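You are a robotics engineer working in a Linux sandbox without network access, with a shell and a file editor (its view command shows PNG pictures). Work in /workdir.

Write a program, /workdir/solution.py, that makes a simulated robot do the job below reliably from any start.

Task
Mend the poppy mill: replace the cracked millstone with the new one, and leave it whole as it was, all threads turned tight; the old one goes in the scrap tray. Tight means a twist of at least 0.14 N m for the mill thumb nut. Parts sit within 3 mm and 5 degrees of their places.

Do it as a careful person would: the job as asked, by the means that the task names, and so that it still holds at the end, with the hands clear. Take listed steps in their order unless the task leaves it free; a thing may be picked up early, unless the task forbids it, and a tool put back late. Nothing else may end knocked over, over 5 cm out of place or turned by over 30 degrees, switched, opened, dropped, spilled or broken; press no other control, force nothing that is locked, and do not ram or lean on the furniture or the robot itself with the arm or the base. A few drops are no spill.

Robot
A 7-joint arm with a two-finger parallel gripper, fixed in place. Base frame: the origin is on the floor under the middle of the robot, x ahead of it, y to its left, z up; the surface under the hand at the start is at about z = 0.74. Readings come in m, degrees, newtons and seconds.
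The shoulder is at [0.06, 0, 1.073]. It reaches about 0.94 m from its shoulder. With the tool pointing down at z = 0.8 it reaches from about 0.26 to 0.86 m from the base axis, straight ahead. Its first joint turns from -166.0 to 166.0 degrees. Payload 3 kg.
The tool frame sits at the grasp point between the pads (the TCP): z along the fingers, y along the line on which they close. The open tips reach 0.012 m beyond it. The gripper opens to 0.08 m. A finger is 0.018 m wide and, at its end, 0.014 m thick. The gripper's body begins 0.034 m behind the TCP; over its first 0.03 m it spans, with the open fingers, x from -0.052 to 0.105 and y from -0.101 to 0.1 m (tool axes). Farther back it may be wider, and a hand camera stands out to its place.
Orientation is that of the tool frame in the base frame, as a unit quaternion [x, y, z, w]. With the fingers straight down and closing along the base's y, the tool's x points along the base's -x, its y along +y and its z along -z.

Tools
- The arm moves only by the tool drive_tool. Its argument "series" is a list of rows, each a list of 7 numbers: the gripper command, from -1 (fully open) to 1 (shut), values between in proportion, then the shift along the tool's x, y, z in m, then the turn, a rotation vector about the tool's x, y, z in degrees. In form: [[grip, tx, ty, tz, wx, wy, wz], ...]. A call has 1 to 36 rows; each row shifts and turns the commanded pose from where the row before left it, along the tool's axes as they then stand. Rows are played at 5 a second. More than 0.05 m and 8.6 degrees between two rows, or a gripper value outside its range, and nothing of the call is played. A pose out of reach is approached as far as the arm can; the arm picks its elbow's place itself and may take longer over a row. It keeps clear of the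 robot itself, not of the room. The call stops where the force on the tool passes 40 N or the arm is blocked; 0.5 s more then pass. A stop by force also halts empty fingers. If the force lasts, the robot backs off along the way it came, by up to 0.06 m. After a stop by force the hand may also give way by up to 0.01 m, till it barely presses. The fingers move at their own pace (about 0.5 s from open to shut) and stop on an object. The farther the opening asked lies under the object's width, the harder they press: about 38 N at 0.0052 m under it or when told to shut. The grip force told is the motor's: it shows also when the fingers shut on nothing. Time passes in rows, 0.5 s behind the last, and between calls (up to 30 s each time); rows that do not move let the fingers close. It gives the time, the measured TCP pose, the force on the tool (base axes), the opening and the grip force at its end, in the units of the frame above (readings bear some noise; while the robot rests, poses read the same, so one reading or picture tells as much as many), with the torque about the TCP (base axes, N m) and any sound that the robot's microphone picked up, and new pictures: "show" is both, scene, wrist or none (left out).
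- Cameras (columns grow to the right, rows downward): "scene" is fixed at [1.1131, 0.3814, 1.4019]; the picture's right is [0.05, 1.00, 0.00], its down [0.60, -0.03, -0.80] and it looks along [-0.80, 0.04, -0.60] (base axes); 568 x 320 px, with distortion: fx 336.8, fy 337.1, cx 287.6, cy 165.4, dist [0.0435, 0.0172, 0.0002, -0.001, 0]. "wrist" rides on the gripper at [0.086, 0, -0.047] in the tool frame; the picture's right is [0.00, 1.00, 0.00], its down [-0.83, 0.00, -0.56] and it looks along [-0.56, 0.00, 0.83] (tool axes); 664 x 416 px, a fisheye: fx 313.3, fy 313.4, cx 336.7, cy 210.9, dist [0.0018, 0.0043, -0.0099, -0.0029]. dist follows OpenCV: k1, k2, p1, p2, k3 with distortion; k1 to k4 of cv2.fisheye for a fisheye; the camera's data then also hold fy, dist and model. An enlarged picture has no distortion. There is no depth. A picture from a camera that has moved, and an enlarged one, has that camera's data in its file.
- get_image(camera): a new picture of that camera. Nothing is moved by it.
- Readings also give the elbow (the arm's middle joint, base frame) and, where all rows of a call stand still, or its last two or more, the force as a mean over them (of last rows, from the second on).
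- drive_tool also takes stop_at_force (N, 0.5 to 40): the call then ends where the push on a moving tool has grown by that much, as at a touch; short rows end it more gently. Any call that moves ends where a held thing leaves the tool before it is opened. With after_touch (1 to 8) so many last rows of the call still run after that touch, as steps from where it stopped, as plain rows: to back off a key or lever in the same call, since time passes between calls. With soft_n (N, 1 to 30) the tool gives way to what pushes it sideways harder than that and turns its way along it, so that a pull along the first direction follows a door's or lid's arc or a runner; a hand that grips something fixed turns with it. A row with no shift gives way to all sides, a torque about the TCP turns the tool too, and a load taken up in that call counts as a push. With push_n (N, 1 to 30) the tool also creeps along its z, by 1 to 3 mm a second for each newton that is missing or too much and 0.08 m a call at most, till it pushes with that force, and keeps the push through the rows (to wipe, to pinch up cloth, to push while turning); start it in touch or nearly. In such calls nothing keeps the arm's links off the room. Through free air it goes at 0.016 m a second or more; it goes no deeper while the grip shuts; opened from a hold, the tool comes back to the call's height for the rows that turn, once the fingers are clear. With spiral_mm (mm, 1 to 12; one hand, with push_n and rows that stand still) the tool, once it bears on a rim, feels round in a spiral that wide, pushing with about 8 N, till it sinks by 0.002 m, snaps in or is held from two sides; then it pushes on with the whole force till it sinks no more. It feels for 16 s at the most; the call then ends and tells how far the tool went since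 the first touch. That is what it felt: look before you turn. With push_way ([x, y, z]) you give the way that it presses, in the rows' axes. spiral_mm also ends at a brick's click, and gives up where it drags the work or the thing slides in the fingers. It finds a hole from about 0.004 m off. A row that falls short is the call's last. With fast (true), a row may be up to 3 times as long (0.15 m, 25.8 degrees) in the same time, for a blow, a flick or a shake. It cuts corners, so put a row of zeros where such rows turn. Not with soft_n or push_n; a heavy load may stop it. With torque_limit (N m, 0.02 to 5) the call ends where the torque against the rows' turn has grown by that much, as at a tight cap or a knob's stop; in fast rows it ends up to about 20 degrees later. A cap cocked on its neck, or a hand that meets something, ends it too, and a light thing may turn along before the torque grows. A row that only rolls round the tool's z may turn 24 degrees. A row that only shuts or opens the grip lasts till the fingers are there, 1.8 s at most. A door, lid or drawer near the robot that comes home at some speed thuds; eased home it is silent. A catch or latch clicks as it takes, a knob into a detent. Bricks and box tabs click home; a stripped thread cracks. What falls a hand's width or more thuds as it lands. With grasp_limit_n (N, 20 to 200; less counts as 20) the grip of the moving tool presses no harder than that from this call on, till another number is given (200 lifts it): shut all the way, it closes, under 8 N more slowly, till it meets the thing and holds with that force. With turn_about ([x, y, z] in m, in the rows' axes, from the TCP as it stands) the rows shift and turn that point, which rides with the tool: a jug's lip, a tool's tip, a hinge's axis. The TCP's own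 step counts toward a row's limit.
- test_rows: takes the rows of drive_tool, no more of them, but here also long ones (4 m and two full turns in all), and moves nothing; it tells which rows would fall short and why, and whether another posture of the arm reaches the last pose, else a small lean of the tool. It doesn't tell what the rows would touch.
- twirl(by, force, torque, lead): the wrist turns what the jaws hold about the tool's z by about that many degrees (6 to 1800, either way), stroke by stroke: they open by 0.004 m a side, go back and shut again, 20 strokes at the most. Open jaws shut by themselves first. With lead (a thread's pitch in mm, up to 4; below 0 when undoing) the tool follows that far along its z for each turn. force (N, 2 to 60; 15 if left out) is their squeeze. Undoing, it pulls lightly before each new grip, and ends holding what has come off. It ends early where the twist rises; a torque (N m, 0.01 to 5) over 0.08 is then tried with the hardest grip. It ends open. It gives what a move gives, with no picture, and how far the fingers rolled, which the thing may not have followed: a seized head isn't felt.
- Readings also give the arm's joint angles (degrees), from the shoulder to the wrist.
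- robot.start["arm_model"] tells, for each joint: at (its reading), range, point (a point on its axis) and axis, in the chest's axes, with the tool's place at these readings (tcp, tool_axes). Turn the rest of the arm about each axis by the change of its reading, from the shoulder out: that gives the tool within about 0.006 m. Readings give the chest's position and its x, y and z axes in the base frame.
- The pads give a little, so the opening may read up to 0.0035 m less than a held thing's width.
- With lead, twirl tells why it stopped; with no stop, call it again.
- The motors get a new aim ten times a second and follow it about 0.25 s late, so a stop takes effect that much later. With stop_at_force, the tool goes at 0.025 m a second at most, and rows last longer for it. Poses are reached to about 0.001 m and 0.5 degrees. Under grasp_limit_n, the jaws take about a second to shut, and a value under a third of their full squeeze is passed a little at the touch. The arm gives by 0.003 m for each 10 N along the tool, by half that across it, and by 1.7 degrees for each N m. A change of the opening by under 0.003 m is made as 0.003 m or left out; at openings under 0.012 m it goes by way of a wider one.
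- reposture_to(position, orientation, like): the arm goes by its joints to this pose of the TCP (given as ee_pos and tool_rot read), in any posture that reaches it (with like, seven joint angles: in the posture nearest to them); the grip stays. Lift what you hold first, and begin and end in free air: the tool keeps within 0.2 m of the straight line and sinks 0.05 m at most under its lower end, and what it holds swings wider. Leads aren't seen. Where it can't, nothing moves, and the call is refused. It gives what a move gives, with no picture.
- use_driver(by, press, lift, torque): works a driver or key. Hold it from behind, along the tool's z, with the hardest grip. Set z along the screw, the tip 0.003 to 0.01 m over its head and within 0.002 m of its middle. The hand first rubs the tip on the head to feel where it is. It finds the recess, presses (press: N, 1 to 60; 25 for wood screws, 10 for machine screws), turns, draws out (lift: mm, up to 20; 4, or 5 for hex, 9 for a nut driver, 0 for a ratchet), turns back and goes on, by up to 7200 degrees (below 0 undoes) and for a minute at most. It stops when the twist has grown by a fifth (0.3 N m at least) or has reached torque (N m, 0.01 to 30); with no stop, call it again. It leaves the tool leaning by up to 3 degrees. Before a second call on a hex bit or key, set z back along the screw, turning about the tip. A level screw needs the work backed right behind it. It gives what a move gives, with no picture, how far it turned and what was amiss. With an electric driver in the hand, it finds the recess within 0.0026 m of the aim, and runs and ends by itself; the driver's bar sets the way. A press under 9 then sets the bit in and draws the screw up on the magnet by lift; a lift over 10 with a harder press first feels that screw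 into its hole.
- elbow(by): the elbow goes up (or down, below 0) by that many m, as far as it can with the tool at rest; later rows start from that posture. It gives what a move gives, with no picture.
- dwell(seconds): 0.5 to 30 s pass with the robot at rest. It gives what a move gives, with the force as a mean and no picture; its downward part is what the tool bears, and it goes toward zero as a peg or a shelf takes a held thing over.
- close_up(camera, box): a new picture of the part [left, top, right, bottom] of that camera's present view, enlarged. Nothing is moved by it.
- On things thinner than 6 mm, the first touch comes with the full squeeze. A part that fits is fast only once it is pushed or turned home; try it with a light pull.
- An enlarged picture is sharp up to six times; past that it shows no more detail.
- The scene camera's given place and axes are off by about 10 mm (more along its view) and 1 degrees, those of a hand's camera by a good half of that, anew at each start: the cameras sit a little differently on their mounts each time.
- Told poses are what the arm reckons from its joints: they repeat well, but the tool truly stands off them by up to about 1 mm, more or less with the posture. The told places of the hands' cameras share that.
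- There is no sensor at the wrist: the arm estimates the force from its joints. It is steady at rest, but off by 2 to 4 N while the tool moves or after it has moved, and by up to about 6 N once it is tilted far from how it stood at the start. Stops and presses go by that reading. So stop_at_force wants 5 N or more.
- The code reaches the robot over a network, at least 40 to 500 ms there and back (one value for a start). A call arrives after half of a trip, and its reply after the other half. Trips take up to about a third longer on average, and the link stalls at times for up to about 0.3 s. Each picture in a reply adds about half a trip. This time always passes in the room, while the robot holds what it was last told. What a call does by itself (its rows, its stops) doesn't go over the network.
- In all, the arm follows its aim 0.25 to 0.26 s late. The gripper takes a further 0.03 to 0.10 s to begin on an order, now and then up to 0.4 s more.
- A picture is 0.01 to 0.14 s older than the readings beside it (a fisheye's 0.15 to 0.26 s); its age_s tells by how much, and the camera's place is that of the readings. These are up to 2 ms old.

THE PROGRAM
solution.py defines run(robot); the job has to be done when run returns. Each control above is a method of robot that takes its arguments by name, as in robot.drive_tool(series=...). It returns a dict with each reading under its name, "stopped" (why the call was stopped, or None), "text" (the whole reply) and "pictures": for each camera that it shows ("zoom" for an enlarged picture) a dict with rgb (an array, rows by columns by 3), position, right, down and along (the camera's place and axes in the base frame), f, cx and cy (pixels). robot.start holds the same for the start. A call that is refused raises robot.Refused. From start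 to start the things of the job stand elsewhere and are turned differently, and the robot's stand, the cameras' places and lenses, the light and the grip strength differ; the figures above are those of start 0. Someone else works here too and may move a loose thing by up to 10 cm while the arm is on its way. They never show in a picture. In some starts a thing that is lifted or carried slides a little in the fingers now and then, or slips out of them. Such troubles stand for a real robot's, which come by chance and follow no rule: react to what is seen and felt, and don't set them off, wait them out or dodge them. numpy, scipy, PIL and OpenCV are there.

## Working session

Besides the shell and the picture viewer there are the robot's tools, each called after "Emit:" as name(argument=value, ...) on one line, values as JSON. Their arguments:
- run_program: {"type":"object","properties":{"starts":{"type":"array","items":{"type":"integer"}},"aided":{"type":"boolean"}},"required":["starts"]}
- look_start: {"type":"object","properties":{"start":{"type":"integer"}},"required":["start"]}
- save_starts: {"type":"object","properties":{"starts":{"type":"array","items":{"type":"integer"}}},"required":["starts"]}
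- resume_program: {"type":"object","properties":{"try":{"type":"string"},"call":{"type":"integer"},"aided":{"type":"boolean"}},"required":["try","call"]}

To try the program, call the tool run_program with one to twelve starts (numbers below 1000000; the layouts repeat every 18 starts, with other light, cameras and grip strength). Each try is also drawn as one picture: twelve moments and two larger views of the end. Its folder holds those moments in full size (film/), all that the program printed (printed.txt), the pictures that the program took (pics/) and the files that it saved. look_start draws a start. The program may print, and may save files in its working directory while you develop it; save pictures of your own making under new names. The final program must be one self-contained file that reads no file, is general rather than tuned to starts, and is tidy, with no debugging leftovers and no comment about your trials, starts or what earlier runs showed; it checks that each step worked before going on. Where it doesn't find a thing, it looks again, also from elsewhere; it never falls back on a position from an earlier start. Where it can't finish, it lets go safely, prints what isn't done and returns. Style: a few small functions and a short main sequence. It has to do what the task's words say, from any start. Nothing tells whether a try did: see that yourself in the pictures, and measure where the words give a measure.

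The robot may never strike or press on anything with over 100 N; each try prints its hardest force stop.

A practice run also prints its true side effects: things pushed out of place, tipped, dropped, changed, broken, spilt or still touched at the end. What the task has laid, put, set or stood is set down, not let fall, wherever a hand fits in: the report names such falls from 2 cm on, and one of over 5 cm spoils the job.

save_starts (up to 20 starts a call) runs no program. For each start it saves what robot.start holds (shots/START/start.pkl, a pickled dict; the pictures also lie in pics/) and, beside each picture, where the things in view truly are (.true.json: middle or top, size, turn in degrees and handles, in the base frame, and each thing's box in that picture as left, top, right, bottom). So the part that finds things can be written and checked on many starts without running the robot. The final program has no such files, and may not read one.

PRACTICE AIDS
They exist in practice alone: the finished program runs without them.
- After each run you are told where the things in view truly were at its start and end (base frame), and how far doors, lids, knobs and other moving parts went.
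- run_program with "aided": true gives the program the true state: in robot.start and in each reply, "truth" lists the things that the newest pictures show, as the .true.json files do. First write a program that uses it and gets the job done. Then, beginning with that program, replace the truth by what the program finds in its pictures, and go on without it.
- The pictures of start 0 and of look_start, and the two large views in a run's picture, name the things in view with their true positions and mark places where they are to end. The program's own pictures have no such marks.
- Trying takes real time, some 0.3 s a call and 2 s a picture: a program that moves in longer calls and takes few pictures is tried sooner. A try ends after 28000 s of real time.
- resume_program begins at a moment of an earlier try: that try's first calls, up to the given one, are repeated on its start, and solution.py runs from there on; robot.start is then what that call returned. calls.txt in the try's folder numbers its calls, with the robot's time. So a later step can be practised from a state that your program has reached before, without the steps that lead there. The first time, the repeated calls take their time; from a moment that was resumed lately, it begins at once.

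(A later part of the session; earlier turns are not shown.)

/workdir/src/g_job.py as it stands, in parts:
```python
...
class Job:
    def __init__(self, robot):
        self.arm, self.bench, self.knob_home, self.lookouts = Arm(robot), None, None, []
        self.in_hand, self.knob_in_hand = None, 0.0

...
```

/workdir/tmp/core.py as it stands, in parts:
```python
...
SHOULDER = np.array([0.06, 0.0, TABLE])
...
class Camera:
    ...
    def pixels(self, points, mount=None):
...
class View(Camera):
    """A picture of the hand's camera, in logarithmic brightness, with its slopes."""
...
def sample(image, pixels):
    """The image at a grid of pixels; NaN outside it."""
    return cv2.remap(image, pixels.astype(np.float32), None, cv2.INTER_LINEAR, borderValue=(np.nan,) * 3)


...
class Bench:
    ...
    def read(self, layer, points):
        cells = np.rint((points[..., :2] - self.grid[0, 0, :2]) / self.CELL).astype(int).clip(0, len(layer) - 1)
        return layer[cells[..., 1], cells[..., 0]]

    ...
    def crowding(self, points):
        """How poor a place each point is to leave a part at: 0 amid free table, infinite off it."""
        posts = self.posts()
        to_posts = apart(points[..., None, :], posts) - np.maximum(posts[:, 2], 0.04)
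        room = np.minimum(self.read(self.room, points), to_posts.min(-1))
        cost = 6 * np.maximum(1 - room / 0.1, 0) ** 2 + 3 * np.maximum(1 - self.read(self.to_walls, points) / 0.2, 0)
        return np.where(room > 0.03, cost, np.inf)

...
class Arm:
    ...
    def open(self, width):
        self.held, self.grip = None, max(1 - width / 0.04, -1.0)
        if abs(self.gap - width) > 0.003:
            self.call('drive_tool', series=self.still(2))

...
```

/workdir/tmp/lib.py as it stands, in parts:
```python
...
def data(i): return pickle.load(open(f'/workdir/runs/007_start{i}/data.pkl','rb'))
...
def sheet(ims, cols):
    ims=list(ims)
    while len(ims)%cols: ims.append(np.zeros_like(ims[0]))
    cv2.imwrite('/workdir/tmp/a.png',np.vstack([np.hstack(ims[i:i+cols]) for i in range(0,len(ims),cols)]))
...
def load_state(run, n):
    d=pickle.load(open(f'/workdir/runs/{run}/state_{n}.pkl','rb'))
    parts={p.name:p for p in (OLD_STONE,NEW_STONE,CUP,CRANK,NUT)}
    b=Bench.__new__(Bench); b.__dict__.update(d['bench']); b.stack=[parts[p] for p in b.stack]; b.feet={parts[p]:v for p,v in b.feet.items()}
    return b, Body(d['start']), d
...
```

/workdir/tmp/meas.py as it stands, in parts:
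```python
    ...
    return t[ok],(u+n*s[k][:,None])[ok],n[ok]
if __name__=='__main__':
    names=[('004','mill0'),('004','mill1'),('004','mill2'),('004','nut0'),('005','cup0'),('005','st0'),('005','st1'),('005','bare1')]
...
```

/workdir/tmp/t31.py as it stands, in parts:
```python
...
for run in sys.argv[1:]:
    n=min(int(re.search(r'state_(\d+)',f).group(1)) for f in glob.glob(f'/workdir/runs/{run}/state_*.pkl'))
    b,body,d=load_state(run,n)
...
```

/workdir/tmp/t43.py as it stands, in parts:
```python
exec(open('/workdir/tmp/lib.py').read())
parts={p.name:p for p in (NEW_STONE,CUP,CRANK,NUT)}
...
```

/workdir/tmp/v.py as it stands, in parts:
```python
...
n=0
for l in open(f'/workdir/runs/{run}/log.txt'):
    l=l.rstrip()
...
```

Emit:
run_program(starts=[28,29,30,31,32,33,34,35,36,37,38,39])

```text
start 28: the program ran to its end; ended at 898 s after 275 calls; force stops 0; side effects: none; picture: runs/029_start28/film.png
truly, at the start (base frame, m): poppy mill middle [0.707, 0.074, 0.82], turned -54.0 degrees; new millstone middle [0.536, 0.26, 0.765], turned -64.0 degrees; brass seed cup middle [0.707, 0.074, 0.853], turned -54.0 degrees; mill crank middle [0.733, 0.056, 0.889], turned -34.0 degrees; mill thumb nut middle [0.707, 0.074, 0.893], turned -54.0 degrees; cracked millstone middle [0.707, 0.074, 0.815], turned -54.0 degrees; scrap top [0.958, -0.005, 0.744], turned -40.0 degrees
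truly, at the end (base frame, m): poppy mill middle [0.707, 0.074, 0.82], turned -54.0 degrees; new millstone middle [0.707, 0.074, 0.815], turned -44.0 degrees; brass seed cup middle [0.706, 0.074, 0.853], turned -74.0 degrees; mill crank middle [0.733, 0.057, 0.889], turned -34.0 degrees; mill thumb nut middle [0.707, 0.074, 0.893], turned -120.0 degrees; cracked millstone middle [0.948, -0.005, 0.765], turned -154.0 degrees; scrap top [0.958, -0.005, 0.744], turned -40.0 degrees
The mill is mended.

start 29: the program ran to its end; ended at 979 s after 294 calls; force stops 0; side effects: none; picture: runs/029_start29/film.png
truly, at the start (base frame, m): poppy mill middle [0.319, 0.526, 0.82], turned 26.0 degrees; new millstone middle [0.044, 0.555, 0.765], turned -3.0 degrees; brass seed cup middle [0.319, 0.526, 0.853], turned 26.0 degrees; mill crank middle [0.342, 0.549, 0.889], turned 46.0 degrees; mill thumb nut middle [0.319, 0.526, 0.893], turned 26.0 degrees; cracked millstone middle [0.319, 0.526, 0.815], turned 26.0 degrees; scrap top [0.59, 0.429, 0.744], turned 33.0 degrees; small wooden tray middle [0.044, 0.555, 0.746], turned -3.0 degrees; sliding patio door middle [-0.295, 0.856, 1.022], slid to 0.95 (shut 0.0, open 0.95)
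truly, at the end (base frame, m): poppy mill middle [0.319, 0.526, 0.82], turned 26.0 degrees; new millstone middle [0.32, 0.526, 0.815], turned 97.0 degrees; brass seed cup middle [0.319, 0.526, 0.853], turned 80.0 degrees; mill crank middle [0.342, 0.549, 0.889], turned 46.0 degrees; mill thumb nut middle [0.319, 0.526, 0.893], turned 138.0 degrees; cracked millstone middle [0.591, 0.43, 0.765], turned 64.0 degrees; scrap top [0.59, 0.429, 0.744], turned 33.0 degrees
truly, parts that move: sliding patio door slides from 0 (shut) to 950 (open) mm: 950 at the start, 950 to 950 on the way, 950 at the end
The mill is mended.

start 30: the program ran to its end; ended at 1055 s after 310 calls; force stops 0; side effects: none; picture: runs/029_start30/film.png
truly, at the start (base frame, m): poppy mill middle [0.333, 0.692, 0.82], turned 1.0 degrees; new millstone middle [0.141, 0.567, 0.765], turned -16.0 degrees; brass seed cup middle [0.333, 0.692, 0.853], turned 1.0 degrees; mill crank middle [0.363, 0.704, 0.889], turned 21.0 degrees; mill thumb nut middle [0.333, 0.692, 0.893], turned 1.0 degrees; cracked millstone middle [0.333, 0.692, 0.815], turned 1.0 degrees; scrap top [0.605, 0.659, 0.744], turned 9.0 degrees; small wooden tray middle [0.141, 0.567, 0.746], turned -16.0 degrees
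truly, at the end (base frame, m): poppy mill middle [0.333, 0.692, 0.82], turned 1.0 degrees; new millstone middle [0.332, 0.692, 0.815], turned -116.0 degrees; brass seed cup middle [0.332, 0.693, 0.853], turned 43.0 degrees; mill crank middle [0.363, 0.704, 0.889], turned 21.0 degrees; mill thumb nut middle [0.333, 0.692, 0.893], turned 11.0 degrees; cracked millstone middle [0.609, 0.661, 0.765], turned -18.0 degrees; scrap top [0.605, 0.659, 0.744], turned 9.0 degrees
The mill is mended.

start 31: the program ran to its end; ended at 1044 s after 372 calls; force stops 0; side effects: none; picture: runs/029_start31/film.png
truly, at the start (base frame, m): poppy mill middle [0.29, 0.494, 0.82], turned -30.0 degrees; new millstone middle [0.07, 0.399, 0.765], turned 28.0 degrees; brass seed cup middle [0.29, 0.494, 0.853], turned -30.0 degrees; mill crank middle [0.322, 0.488, 0.889], turned -10.0 degrees; mill thumb nut middle [0.29, 0.494, 0.893], turned -30.0 degrees; cracked millstone middle [0.29, 0.494, 0.815], turned -30.0 degrees; scrap top [0.587, 0.46, 0.744], turned -12.0 degrees; scrap tray middle [0.587, 0.46, 0.751], turned -12.0 degrees
truly, at the end (base frame, m): poppy mill middle [0.29, 0.494, 0.82], turned -30.0 degrees; new millstone middle [0.289, 0.493, 0.815], turned 92.0 degrees; brass seed cup middle [0.289, 0.494, 0.853], turned -50.0 degrees; mill crank middle [0.321, 0.488, 0.889], turned -11.0 degrees; mill thumb nut middle [0.29, 0.494, 0.893], turned -82.0 degrees; cracked millstone middle [0.591, 0.458, 0.765], turned -51.0 degrees; scrap top [0.587, 0.46, 0.744], turned -12.0 degrees
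truly, parts that move: sliding patio door slides from 0 (shut) to 950 (open) mm: 950 at the start, 950 to 950 on the way, 950 at the end
Trouble: the thumb nut slipped out of the fingers.
Trouble: the thumb nut slipped out of the fingers.
The mill is mended.

start 32: the program ran to its end; ended at 397 s after 114 calls; force stops 12, the hardest at 72 N; side effects: qn crank is still touched; patio door is still touched; picture: runs/029_start32/film.png
truly, at the start (base frame, m): poppy mill middle [0.374, 0.557, 0.82], turned -12.0 degrees; new millstone middle [0.059, 0.469, 0.765], turned 23.0 degrees; brass seed cup middle [0.374, 0.557, 0.853], turned -12.0 degrees; mill crank middle [0.406, 0.562, 0.889], turned 8.0 degrees; mill thumb nut middle [0.374, 0.557, 0.893], turned -12.0 degrees; cracked millstone middle [0.374, 0.557, 0.815], turned -12.0 degrees; scrap top [0.635, 0.472, 0.744], turned -27.0 degrees; scrap tray middle [0.635, 0.472, 0.751], turned -27.0 degrees
truly, at the end (base frame, m): poppy mill middle [0.374, 0.557, 0.82], turned -12.0 degrees; new millstone middle [0.059, 0.469, 0.765], turned 23.0 degrees; brass seed cup middle [0.374, 0.557, 0.853], turned -12.0 degrees; mill crank middle [-0.128, 0.498, 0.916], turned 86.0 degrees; mill thumb nut middle [0.34, 0.398, 0.748], turned 106.0 degrees; cracked millstone middle [0.374, 0.557, 0.815], turned -12.0 degrees; scrap top [0.635, 0.472, 0.744], turned -27.0 degrees; small wooden tray middle [0.059, 0.469, 0.746], turned 23.0 degrees
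Trouble: the arm did not get there (stopped in row 25: the force on the tool passed its limit at 72 N (the readings are from after the stop); the commanded pose is now the measured one).
Trouble: the arm did not get there (stopped in row 4: the force on the tool passed its limit at 41 N (the readings are from after the stop); the commanded pose is now the measured one).
Trouble: the arm did not get there (stopped in row 3: the force on the tool passed its limit at 40 N (the readings are from after the stop); the commanded pose is now the measured one).
Trouble: the arm did not get there (stopped in row 3: the force on the tool passed its limit at 40 N (the readings are from after the stop); the commanded pose is now the measured one).
Trouble: the arm did not get there (stopped in row 5: the force on the tool passed its limit at 40 N (the readings are from after the stop); the commanded pose is now the measured one).
Trouble: the arm did not get there (stopped in row 3: the force on the tool passed its limit at 40 N (the readings are from after the stop); the commanded pose is now the measured one).
Trouble: the arm did not get there (stopped in row 5: the force on the tool passed its limit at 40 N (the readings are from after the stop); the commanded pose is now the measured one).
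Trouble: the arm did not get there (stopped in row 3: the force on the tool passed its limit at 40 N (the readings are from after the stop); the commanded pose is now the measured one).
Trouble: the arm did not get there (stopped in row 3: the force on the tool passed its limit at 40 N (the readings are from after the stop); the commanded pose is now the measured one).
Trouble: the arm did not get there (stopped in row 4: the force on the tool passed its limit at 40 N (the readings are from after the stop); the commanded pose is now the measured one).
Trouble: the arm did not get there (stopped in row 3: the force on the tool passed its limit at 40 N (the readings are from after the stop); the commanded pose is now the measured one).
Trouble: the arm did not get there (stopped in row 4: the force on the tool passed its limit at 40 N (the readings are from after the stop); the commanded pose is now the measured one).
Not done: take off the crank; take off the seed cup; put the cracked millstone in the scrap tray; put on the new millstone; put on the seed cup; put on the crank; screw on the thumb nut; tighten the thumb nut.

start 33: the program ran to its end; ended at 853 s after 275 calls; force stops 0; side effects: none; picture: runs/029_start33/film.png
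truly, at the start (base frame, m): poppy mill middle [0.387, 0.553, 0.82], turned 18.0 degrees; new millstone middle [0.115, 0.549, 0.765], turned -16.0 degrees; brass seed cup middle [0.387, 0.553, 0.853], turned 18.0 degrees; mill crank middle [0.413, 0.573, 0.889], turned 38.0 degrees; mill thumb nut middle [0.387, 0.553, 0.893], turned 18.0 degrees; cracked millstone middle [0.387, 0.553, 0.815], turned 18.0 degrees; scrap top [0.6, 0.449, 0.744], turned -13.0 degrees; small wooden tray middle [0.115, 0.549, 0.746], turned -16.0 degrees
truly, at the end (base frame, m): poppy mill middle [0.387, 0.553, 0.82], turned 18.0 degrees; new millstone middle [0.387, 0.553, 0.815], turned 4.0 degrees; brass seed cup middle [0.387, 0.553, 0.853], turned 24.0 degrees; mill crank middle [0.413, 0.573, 0.889], turned 38.0 degrees; mill thumb nut middle [0.387, 0.553, 0.893], turned 54.0 degrees; cracked millstone middle [0.605, 0.449, 0.765], turned 78.0 degrees; scrap top [0.6, 0.449, 0.744], turned -13.0 degrees
The mill is mended.

start 34: the program ran to its end; ended at 890 s after 315 calls; force stops 0; side effects: none; picture: runs/029_start34/film.png
truly, at the start (base frame, m): poppy mill middle [0.229, 0.606, 0.82], turned -23.0 degrees; new millstone middle [0.02, 0.655, 0.765], turned 3.0 degrees; brass seed cup middle [0.229, 0.606, 0.853], turned -23.0 degrees; mill crank middle [0.261, 0.604, 0.889], turned -3.0 degrees; mill thumb nut middle [0.229, 0.606, 0.893], turned -23.0 degrees; cracked millstone middle [0.229, 0.606, 0.815], turned -23.0 degrees; scrap top [0.517, 0.589, 0.744], turned 26.0 degrees; small wooden tray middle [0.02, 0.655, 0.746], turned 3.0 degrees
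truly, at the end (base frame, m): poppy mill middle [0.229, 0.606, 0.82], turned -23.0 degrees; new millstone middle [0.021, 0.654, 0.765], turned 3.0 degrees; brass seed cup middle [0.364, 0.451, 0.757], turned -107.0 degrees; mill crank middle [-0.08, 0.486, 0.76], turned 138.0 degrees; mill thumb nut middle [0.083, 0.46, 0.748], turned 57.0 degrees; cracked millstone middle [0.521, 0.59, 0.765], turned -124.0 degrees; scrap top [0.517, 0.589, 0.744], turned 26.0 degrees
Trouble: the new millstone slipped out of the fingers.
Trouble: the fingers did not close on the new millstone.
Trouble: the fingers did not close on the new millstone.
Trouble: the fingers did not close on the new millstone.
Trouble: the new millstone is not found.
Trouble: the new millstone is not found.
Not done: put on the new millstone; put on the seed cup; put on the crank; screw on the thumb nut; tighten the thumb nut.

start 35: the program ran to its end; ended at 916 s after 285 calls; force stops 0; side effects: none; picture: runs/029_start35/film.png
truly, at the start (base frame, m): poppy mill middle [0.339, 0.522, 0.82], turned -1.0 degrees; new millstone middle [0.023, 0.6, 0.765], turned 12.0 degrees; brass seed cup middle [0.339, 0.522, 0.853], turned -1.0 degrees; mill crank middle [0.37, 0.532, 0.889], turned 19.0 degrees; mill thumb nut middle [0.339, 0.522, 0.893], turned -1.0 degrees; cracked millstone middle [0.339, 0.522, 0.815], turned -1.0 degrees; scrap top [0.598, 0.496, 0.744], turned 32.0 degrees; small wooden tray middle [0.023, 0.6, 0.746], turned 12.0 degrees
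truly, at the end (base frame, m): poppy mill middle [0.339, 0.522, 0.82], turned -1.0 degrees; new millstone middle [0.339, 0.522, 0.815], turned 12.0 degrees; brass seed cup middle [0.34, 0.522, 0.853], turned -102.0 degrees; mill crank middle [0.37, 0.532, 0.889], turned 19.0 degrees; mill thumb nut middle [0.339, 0.522, 0.893], turned 176.0 degrees; cracked millstone middle [0.604, 0.498, 0.765], turned -121.0 degrees; scrap top [0.598, 0.496, 0.744], turned 32.0 degrees
truly, parts that move: sliding patio door slides from 0 (shut) to 950 (open) mm: 950 at the start, 950 to 950 on the way, 950 at the end
The mill is mended.

start 36: the program ran to its end; ended at 990 s after 352 calls; force stops 0; side effects: none; picture: runs/029_start36/film.png
truly, at the start (base frame, m): poppy mill middle [0.259, 0.457, 0.82], turned -45.0 degrees; new millstone middle [0.033, 0.386, 0.765], turned 5.0 degrees; brass seed cup middle [0.259, 0.457, 0.853], turned -45.0 degrees; mill crank middle [0.289, 0.443, 0.889], turned -25.0 degrees; mill thumb nut middle [0.259, 0.457, 0.893], turned -45.0 degrees; cracked millstone middle [0.259, 0.457, 0.815], turned -45.0 degrees; scrap top [0.617, 0.476, 0.744], turned -15.0 degrees
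truly, at the end (base frame, m): poppy mill middle [0.259, 0.457, 0.82], turned -45.0 degrees; new millstone middle [0.26, 0.457, 0.815], turned 65.0 degrees; brass seed cup middle [0.259, 0.457, 0.853], turned -129.0 degrees; mill crank middle [0.288, 0.443, 0.889], turned -26.0 degrees; mill thumb nut middle [0.259, 0.457, 0.893], turned -150.0 degrees; cracked millstone middle [0.624, 0.477, 0.765], turned 169.0 degrees; scrap top [0.617, 0.476, 0.744], turned -15.0 degrees
truly, parts that move: sliding patio door slides from 0 (shut) to 950 (open) mm: 950 at the start, 950 to 950 on the way, 950 at the end
Trouble: the crank slipped out of the fingers.
Trouble: the arm of the crank is not seen.
The mill is mended.

start 37: the program ran to its end; ended at 1003 s after 286 calls; force stops 0; side effects: none; picture: runs/029_start37/film.png
truly, at the start (base frame, m): poppy mill middle [0.363, 0.504, 0.82], turned -22.0 degrees; new millstone middle [0.049, 0.629, 0.765], turned 4.0 degrees; brass seed cup middle [0.363, 0.504, 0.853], turned -22.0 degrees; mill crank middle [0.396, 0.503, 0.889], turned -2.0 degrees; mill thumb nut middle [0.363, 0.504, 0.893], turned -22.0 degrees; cracked millstone middle [0.363, 0.504, 0.815], turned -22.0 degrees; scrap top [0.616, 0.45, 0.744], turned 27.0 degrees
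truly, at the end (base frame, m): poppy mill middle [0.363, 0.504, 0.82], turned -22.0 degrees; new millstone middle [0.363, 0.505, 0.815], turned -51.0 degrees; brass seed cup middle [0.363, 0.505, 0.853], turned -1.0 degrees; mill crank middle [0.395, 0.503, 0.889], turned -3.0 degrees; mill thumb nut middle [0.363, 0.504, 0.893], turned -49.0 degrees; cracked millstone middle [0.623, 0.453, 0.765], turned -142.0 degrees; scrap top [0.616, 0.45, 0.744], turned 27.0 degrees
truly, parts that move: sliding patio door slides from 0 (shut) to 950 (open) mm: 950 at the start, 950 to 950 on the way, 950 at the end
The mill is mended.

start 38: the program ran to its end; ended at 942 s after 279 calls; force stops 0; side effects: none; picture: runs/029_start38/film.png
truly, at the start (base frame, m): poppy mill middle [0.282, 0.51, 0.82], turned 9.0 degrees; new millstone middle [0.055, 0.568, 0.765], turned 4.0 degrees; brass seed cup middle [0.282, 0.51, 0.853], turned 9.0 degrees; mill crank middle [0.31, 0.525, 0.889], turned 29.0 degrees; mill thumb nut middle [0.282, 0.51, 0.893], turned 9.0 degrees; cracked millstone middle [0.282, 0.51, 0.815], turned 9.0 degrees; scrap top [0.651, 0.554, 0.744], turned -14.0 degrees
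truly, at the end (base frame, m): poppy mill middle [0.282, 0.51, 0.82], turned 9.0 degrees; new millstone middle [0.282, 0.51, 0.815], turned 4.0 degrees; brass seed cup middle [0.281, 0.51, 0.853], turned -51.0 degrees; mill crank middle [0.31, 0.525, 0.889], turned 29.0 degrees; mill thumb nut middle [0.282, 0.51, 0.893], turned 171.0 degrees; cracked millstone middle [0.657, 0.553, 0.765], turned 49.0 degrees; scrap top [0.651, 0.554, 0.744], turned -14.0 degrees
The mill is mended.

start 39: the program ran to its end; ended at 893 s after 300 calls; force stops 0; side effects: none; picture: runs/029_start39/film.png
truly, at the start (base frame, m): poppy mill middle [0.601, 0.2, 0.82], turned -41.0 degrees; new millstone middle [0.361, 0.413, 0.765], turned -10.0 degrees; brass seed cup middle [0.601, 0.2, 0.853], turned -41.0 degrees; mill crank middle [0.632, 0.188, 0.889], turned -21.0 degrees; mill thumb nut middle [0.601, 0.2, 0.893], turned -41.0 degrees; cracked millstone middle [0.601, 0.2, 0.815], turned -41.0 degrees; scrap top [0.778, -0.014, 0.744], turned -43.0 degrees; small wooden tray middle [0.361, 0.413, 0.746], turned -10.0 degrees
truly, at the end (base frame, m): poppy mill middle [0.602, 0.2, 0.82], turned -41.0 degrees; new millstone middle [0.602, 0.2, 0.815], turned -50.0 degrees; brass seed cup middle [0.601, 0.199, 0.853], turned -62.0 degrees; mill crank middle [0.632, 0.189, 0.889], turned -21.0 degrees; mill thumb nut middle [0.602, 0.2, 0.893], turned -24.0 degrees; cracked millstone middle [0.781, -0.016, 0.765], turned -121.0 degrees; scrap top [0.778, -0.014, 0.744], turned -43.0 degrees
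truly, parts that move: sliding patio door slides from 0 (shut) to 950 (open) mm: 950 at the start, 950 to 950 on the way, 950 at the end
The mill is mended.
```

```bash
cd /workdir; grep -B22 -m1 TROUBLE runs/029_start32/log.txt | cut -c1-200; echo; grep -B28 -m2 TROUBLE runs/029_start34/log.txt | cut -c1-200 | grep -v "close_up\|dwell" | head -70
```

```text
#77 t310.7 drive_tool {'series': 8} p[0.3384, 0.396, 1.0204] h-59.2 l-0.2 gap0.0506 G0.0 F[-1.4, 1.3, 1.1] T[-0.03, -0.06, 0.06] q[10.0, -10.0, 44.0, 135.0, 9.0, 52.0, -73.0] 
#78 t313.3 reposture_to {'position': [0.3, 0.42, 1.22], 'orientation': [-0.5, 0.86, -0.07, -0.11], 'like': [50.5, -3.0, 9.8, 97.9, 0.4, 100.4, -0.3]} p[0.2989, 0.4229, 1.2196] h-119.4 l15.3 gap0.0506 
#79 t314.5 dwell {'seconds': 0.5} p[0.2989, 0.4229, 1.2194] h-119.3 l15.4 gap0.0506 G0.0 F[0.1, 1.2, -1.4] T[-0.04, 0.11, -0.08] q[44.0, -3.0, 16.0, 98.0, 1.0, 100.0, -1.0] 
>> hover_over crank table
#80 t315.6 drive_tool {'series': 2} p[0.2989, 0.4229, 1.2194] h-119.3 l15.4 gap0.0445 G0.0 F[0.2, 1.1, -1.4] T[-0.04, 0.12, -0.09] q[44.0, -3.0, 16.0, 98.0, 1.0, 100.0, -1.0] 
#81 t319.3 drive_tool {'series': 10} p[0.3766, 0.5573, 0.97] h-149.6 l-0.3 gap0.0445 G0.0 F[-1.4, 0.8, 0.1] T[-0.12, -0.21, 0.17] q[47.0, 22.0, 14.0, 104.0, -7.0, 54.0, 35.0] 
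#82 t320.6 drive_tool {'series': 3} p[0.3743, 0.5573, 0.937] h-149.1 l0.2 gap0.0445 G0.1 F[-1.2, 0.6, 0.0] T[-0.07, -0.18, 0.07] q[48.0, 25.0, 14.0, 106.0, -8.0, 51.0, 35.0] 
#83 close_up {'camera': 'wrist', 'box': [145.0, 0.0, 515.0, 370.0]}
  -- locate n9 r0.0688 near[0.3744, 0.5572, 0.7398] reach0.012 -> [0.3742, 0.5573, 0.7399] ax[-0.0, 0.0] share 0.75 [0.2s]
#84 close_up {'camera': 'wrist', 'box': [272.0, 172.0, 384.0, 284.0]}
  -- locate n2 r0.012 near[0.3742, 0.5573, 0.8706] reach0.001 -> [0.3737, 0.5573, 0.8714] ax[3.0, -1.2] share 0.60 [0.7s]
#85 close_up {'camera': 'wrist', 'box': [121.0, 1.0, 535.0, 415.0]}
  -- crank_heading 8.476513359911113 [0.1s]
#86 t326.3 drive_tool {'series': 15, 'stop_at_force': 10} p[0.3749, 0.5575, 0.886] h-149.1 l-0.1 gap0.0445 G0.1 F[-2.0, 0.5, -0.5] T[-0.04, -0.14, 0.03] q[48.0, 30.0, 14.0, 107.0, -9.0, 44.0, 35.0] 
#87 t327.6 drive_tool {'series': 3} p[0.3736, 0.5572, 0.8873] h-148.7 l-0.3 gap0.0445 G0.1 F[0.0, 0.6, -1.5] T[-0.03, 0.03, -0.08] q[48.0, 29.0, 13.0, 107.0, -10.0, 45.0, 35.0] 
#88 t329.0 drive_tool {'series': 3} p[0.3741, 0.5571, 0.8865] h-149.1 l0.2 gap0.0445 G0.0 F[-1.7, 0.0, -0.5] T[-0.02, -0.1, -0.11] q[48.0, 30.0, 13.0, 106.0, -9.0, 45.0, 36.0] 
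#89 t330.3 drive_tool {'series': 2} p[0.374, 0.5572, 0.8865] h-149.1 l0.2 gap0.0218 G42.9 F[-2.5, 0.5, -0.4] T[-0.01, -0.14, -0.08] q[48.0, 30.0, 13.0, 106.0, -9.0, 45.0, 36.0] 
#90 t333.8 drive_tool {'series': 14, 'stop_at_force': 20} p[0.3737, 0.5577, 0.9323] h-149.1 l0.2 gap0.0218 G43.1 F[-2.2, 2.7, -0.6] T[-0.34, -0.15, -0.15] q[48.0, 25.0, 14.0, 106.0, -8.0, 50.0, 35.0] 
>> set_down crank table
>> carry crank table
>> skim crank [-0.136, 0.457, 0.932, -69.148, 0.0]
#91 t339.7 drive_tool {'series': 26} p[-0.1272, 0.4572, 0.8114] h-70.3 l-0.1 gap0.0218 G42.9 F[-0.5, 1.6, -1.2] T[-0.18, -0.09, -0.01] q[77.0, 24.0, 32.0, 137.0, -30.0, 26.0, 24.0] STOP stopped in row
  !! TROUBLE ('the arm did not get there (stopped in row 25: the force on the tool passed its limit at 72 N (the readings are from after the stop); the commanded pose is now the measured one)',)

>> skim cracked millstone [0.521, 0.59, 0.783, -292.334, 50.0]
#139 t466.8 drive_tool {'series': 8} p[0.5199, 0.5896, 0.8344] h67.8 l50.1 gap0.0409 G27.8 F[0.5, 0.6, -3.2] T[-0.4, -0.03, 0.0] q[89.0, 56.0, -43.0, 95.0, 127.0, 32.0, 74.0] 
>> see_held cracked millstone
  -- locate n3 r0.0439 near[0.5199, 0.5896, 0.7954] reach0.01 -> [0.5202, 0.5905, 0.7949] ax[-0.5, -0.9] share 0.80 [0.6s]
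#141 t469.2 drive_tool {'series': 3} p[0.5208, 0.5895, 0.8341] h67.8 l49.0 gap0.0409 G27.9 F[0.4, 0.6, -2.4] T[-0.43, 0.1, -0.17] q[89.0, 56.0, -43.0, 95.0, 124.0, 32.0, 75.0] 
#142 t473.0 drive_tool {'series': 18, 'stop_at_force': 6} p[0.521, 0.5897, 0.7827] h67.6 l49.0 gap0.0409 G28.2 F[0.7, -0.9, -1.4] T[-0.37, 0.06, 0.16] q[87.0, 62.0, -41.0, 91.0, 131.0, 32.0, 72.0] STO
>> let_go cracked millstone
#143 t474.4 drive_tool {'series': 2} p[0.5209, 0.5896, 0.7828] h67.6 l49.0 gap0.063 G0.1 F[-0.2, 0.6, 2.4] T[-0.31, -0.08, -0.19] q[87.0, 62.0, -41.0, 91.0, 131.0, 32.0, 72.0] 
#144 t478.6 drive_tool {'series': 17, 'stop_at_force': 15} p[0.5206, 0.5886, 0.8393] h67.6 l49.0 gap0.063 G0.0 F[1.1, -0.2, 0.8] T[-0.24, -0.09, -0.27] q[89.0, 55.0, -42.0, 95.0, 124.0, 31.0, 75.0] 
  -- locate n3 r0.0439 near[0.5212, 0.5898, 0.742] reach0.012 -> [0.5206, 0.5896, 0.7435] ax[-0.0, -0.0] share 0.95 [0.2s]
#146 get_image {'camera': 'wrist'}
  -- find_scrap_tray [0.5208, 0.5936, 0.744] [0.0s]
>> transfer 0 new millstone mill
>> pick new millstone mill
#147 t481.9 drive_tool {'series': 7} p[0.5208, 0.5878, 1.02] h67.6 l49.0 gap0.063 G0.2 F[-0.5, 0.4, 1.4] T[-0.38, -0.03, -0.22] q[97.0, 37.0, -51.0, 102.0, 96.0, 30.0, 96.0] 
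#148 t485.3 reposture_to {'position': [0.19, 0.46, 1.22], 'orientation': [-0.59, 0.79, -0.08, -0.1], 'like': [127.5, -7.8, -49.8, 100.0, -4.8, 100.0, 4.9]} p[0.1921, 0.4583, 1.2192] h-106.1 l14.9 gap0
>> hover_over new millstone mill
#150 t491.2 drive_tool {'series': 16} p[0.022, 0.6499, 0.9698] h-0.4 l49.8 gap0.063 G0.1 F[-0.8, 1.5, 1.0] T[-0.04, -0.07, -0.16] q[118.0, 33.0, -15.0, 93.0, -41.0, 75.0, -57.0] 
#151 t493.3 drive_tool {'series': 6} p[0.0219, 0.6507, 0.8393] h0.1 l50.1 gap0.063 G0.0 F[-1.6, 1.9, 1.2] T[-0.06, -0.21, -0.05] q[116.0, 46.0, -13.0, 92.0, -43.0, 66.0, -49.0] 
  -- locate n3 r0.0439 near[0.0218, 0.6506, 0.742] reach0.012 -> [0.0203, 0.6555, 0.7436] ax[-0.0, 0.0] share 0.94 [0.2s]
#153 t495.3 drive_tool {'series': 3} p[0.0204, 0.655, 0.8397] h0.1 l50.1 gap0.063 G0.0 F[-1.2, 0.7, 0.8] T[-0.06, -0.16, -0.08] q[115.0, 46.0, -13.0, 90.0, -43.0, 67.0, -49.0] 
#154 t499.5 drive_tool {'series': 17, 'stop_at_force': 10} p[0.02, 0.6556, 0.7832] h0.2 l50.2 gap0.063 G0.0 F[-1.3, 1.8, 1.4] T[-0.04, -0.13, -0.01] q[115.0, 54.0, -13.0, 87.0, -42.0, 64.0, -48.0] 
#155 t500.9 drive_tool {'series': 2} p[0.02, 0.6556, 0.7833] h0.2 l50.2 gap0.0417 G27.3 F[-1.2, 1.6, 1.4] T[-0.13, -0.14, 0.01] q[115.0, 53.0, -13.0, 87.0, -42.0, 64.0, -48.0] 
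#156 t502.2 drive_tool {'series': 4} p[0.0203, 0.6551, 0.834] h0.4 l49.9 gap0.0 G21.8 F[-1.3, 2.0, 0.6] T[0.02, -0.22, -0.1] q[116.0, 47.0, -13.0, 90.0, -43.0, 66.0, -49.0] STOP stopped in row 4: the 
  !! TROUBLE ('the new millstone slipped out of the fingers',)
--
  -- locate n3 r0.0688 near[0.2287, 0.6059, 0.7403] reach0.012 -> [0.2288, 0.6058, 0.7401] ax[0.0, 0.0] share 0.97 [0.1s]
  -- locate n2 r0.0439 near[0.2288, 0.6058, 0.7943] reach0.001 -> [0.2281, 0.6026, 0.785] ax[-0.0, 0.1] share 0.55 [0.6s]
  -- locate n2 r0.0439 near[0.2288, 0.6058, 0.8143] reach0.001 -> [0.2281, 0.6051, 0.8089] ax[-0.3, 1.4] share 0.15 [0.6s]
  -- locate n2 r0.0439 near[0.2288, 0.6058, 0.8343] reach0.001 -> [0.2278, 0.6093, 0.8343] ax[2.4, -7.3] share 0.12 [0.6s]
  -- locate n2 r0.0439 near[0.2288, 0.6058, 0.8543] reach0.001 -> [0.2278, 0.6052, 0.8417] ax[0.1, -0.6] share 0.09 [0.6s]
  -- locate n2 r0.0439 near[0.2288, 0.6058, 0.8743] reach0.001 -> [0.2309, 0.6037, 0.8884] ax[-2.8, 3.2] share 0.11 [0.6s]
  -- locate n2 r0.0439 near[0.2288, 0.6058, 0.8943] reach0.001 -> [0.2306, 0.6041, 0.8873] ax[-0.8, 1.9] share 0.15 [0.5s]
>> pick new millstone mill
#171 t529.2 reposture_to {'position': [0.19, 0.46, 1.22], 'orientation': [-0.59, 0.79, -0.08, -0.1], 'like': [127.5, -7.8, -49.8, 100.0, -4.8, 100.0, 4.9]} p[0.1924, 0.4579, 1.2194] h-106.3 l14.8 gap0
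>> hover_over new millstone mill
#173 t531.9 drive_tool {'series': 2} p[0.192, 0.458, 1.2196] h-106.2 l14.8 gap0.0636 G0.0 F[-0.4, 0.8, -0.3] T[0.14, -0.08, 0.09] q[123.0, -7.0, -46.0, 100.0, -4.0, 100.0, 4.0] 
#174 t535.6 drive_tool {'series': 11} p[0.2285, 0.6055, 0.9694] h-168.1 l50.1 gap0.0636 G0.0 F[-0.9, -1.0, 0.1] T[0.21, -0.26, -0.22] q[90.0, 48.0, -42.0, 76.0, 59.0, 110.0, 34.0] 
#175 t537.0 drive_tool {'series': 3} p[0.2287, 0.6052, 0.9607] h-168.1 l50.1 gap0.0636 G0.1 F[-1.0, -1.5, 1.0] T[0.12, -0.2, -0.08] q[90.0, 48.0, -41.0, 77.0, 60.0, 110.0, 33.0] 
  -- locate n3 r0.0688 near[0.2288, 0.6058, 0.7403] reach0.012 -> [0.2286, 0.6057, 0.7401] ax[0.0, -0.0] share 0.96 [0.1s]
  -- locate n2 r0.0439 near[0.2286, 0.6057, 0.785] reach0.001 -> [0.228, 0.6052, 0.7845] ax[0.5, 0.4] share 0.59 [0.4s]
#178 t546.4 drive_tool {'series': 36, 'stop_at_force': 10} p[0.2293, 0.6053, 0.8235] h-168.1 l50.1 gap0.0636 G0.1 F[0.5, -0.9, 1.6] T[0.25, -0.13, -0.02] q[87.0, 60.0, -36.0, 76.0, 62.0, 101.0, 27.0] 
#179 t547.4 drive_tool {'series': 1, 'stop_at_force': 10} p[0.2292, 0.6053, 0.8236] h-168.1 l50.1 gap0.0636 G0.1 F[0.5, -1.0, 1.5] T[0.25, -0.13, -0.03] q[87.0, 60.0, -36.0, 76.0, 62.0, 101.0, 27.0] 
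#180 t548.8 drive_tool {'series': 3} p[0.2284, 0.6059, 0.8235] h-168.1 l50.1 gap0.0636 G0.0 F[0.6, -0.9, 0.5] T[0.24, -0.04, -0.11] q[87.0, 60.0, -36.0, 76.0, 62.0, 101.0, 27.0] 
#181 t550.4 drive_tool {'series': 2} p[0.2285, 0.6056, 0.8235] h-168.1 l50.1 gap0.0078 G28.0 F[0.1, -1.9, 1.3] T[0.26, -0.18, -0.08] q[87.0, 60.0, -36.0, 76.0, 62.0, 101.0, 27.0] 
  !! TROUBLE ('the fingers did not close on the new millstone',)
```

View /workdir/runs/029_start32/film.png

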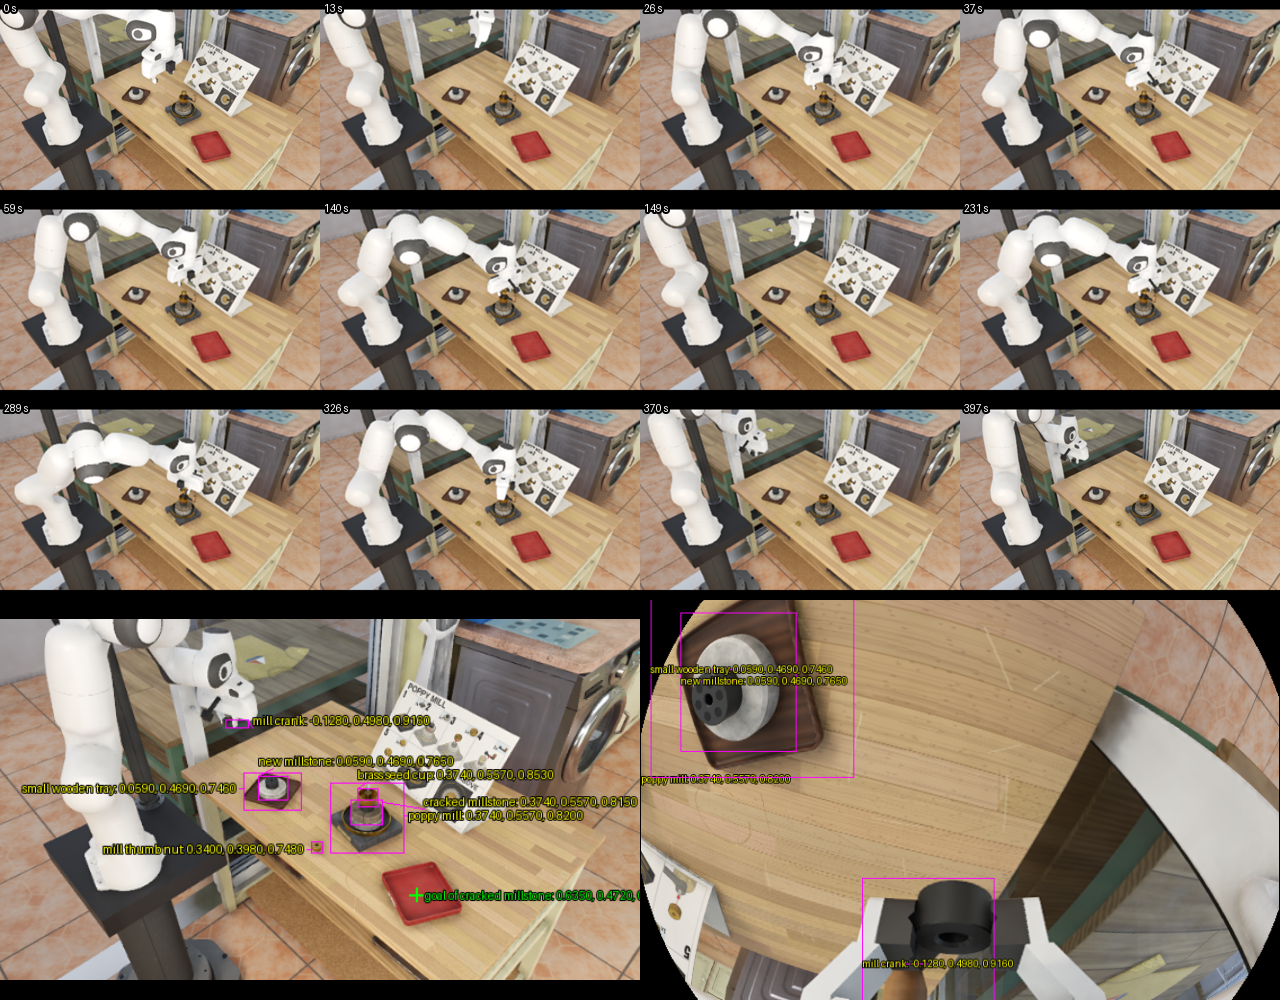

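```bash
cd /workdir; cat > tmp/t49.py <<'E'
exec(open('/workdir/tmp/lib.py').read())
def states(run): return sorted(int(f.split('_')[-1][:-4]) for f in glob.glob(f'/workdir/runs/{run}/state_*.pkl'))
def rebuild(run):
    b,body,d=load_state(run,states(run)[0])
    views=[View(data,tool,d['mount']) for p,q,data,tool in d['lookouts']]
    return b,views,d
def picture(b,views,run,spots=()):
    ims=[np.nan_to_num(sample(v.data['rgb'].astype(np.float32),v.pixels(b.grid))) for v in views]
    im=np.median(ims,0)[:,:,::-1].astype(np.uint8).copy()
    im=cv2.resize(im,None,fx=1.4,fy=1.4)
    def cont(mask,col):
        cs,_=cv2.findContours(cv2.resize(mask.astype(np.uint8),im.shape[1::-1],interpolation=cv2.INTER_NEAREST),cv2.RETR_LIST,cv2.CHAIN_APPROX_NONE); cv2.drawContours(im,cs,-1,col,1)
    cont(b.top,(0,255,0)); cont(b.to_walls==0,(0,0,255)); cont(np.isfinite(b.crowding(b.grid)),(255,255,0))
    def px(p): return tuple(((np.array(p[:2])-b.grid[0,0,:2])/b.CELL*1.4).astype(int).tolist())
    cv2.circle(im,px(SHOULDER),5,(255,255,255),-1)
    for s in spots: cv2.circle(im,px(s),4,(255,0,255),-1)
    im=im[::-1].copy(); cv2.putText(im,run[-7:],(5,15),0,0.5,(255,255,255)); return im
if __name__=='__main__' and len(sys.argv)>1 and sys.argv[0].endswith('t49.py'):
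    ims=[]
    for run in sys.argv[1:]:
        b,views,d=rebuild(run)
        log=open(f'/workdir/runs/{run}/log.txt').read()
        spots=[eval(m)[:2] for m in re.findall(r'carry [a-z ]+ table\n>> skim [a-z ]+ (\[[^\]]*\])',log)]
        ims.append(picture(b,views,run,spots))
    sheet(ims,4)
E
python tmp/t49.py $(cd runs; ls -d 029_*)
```

```text
(no output)
```

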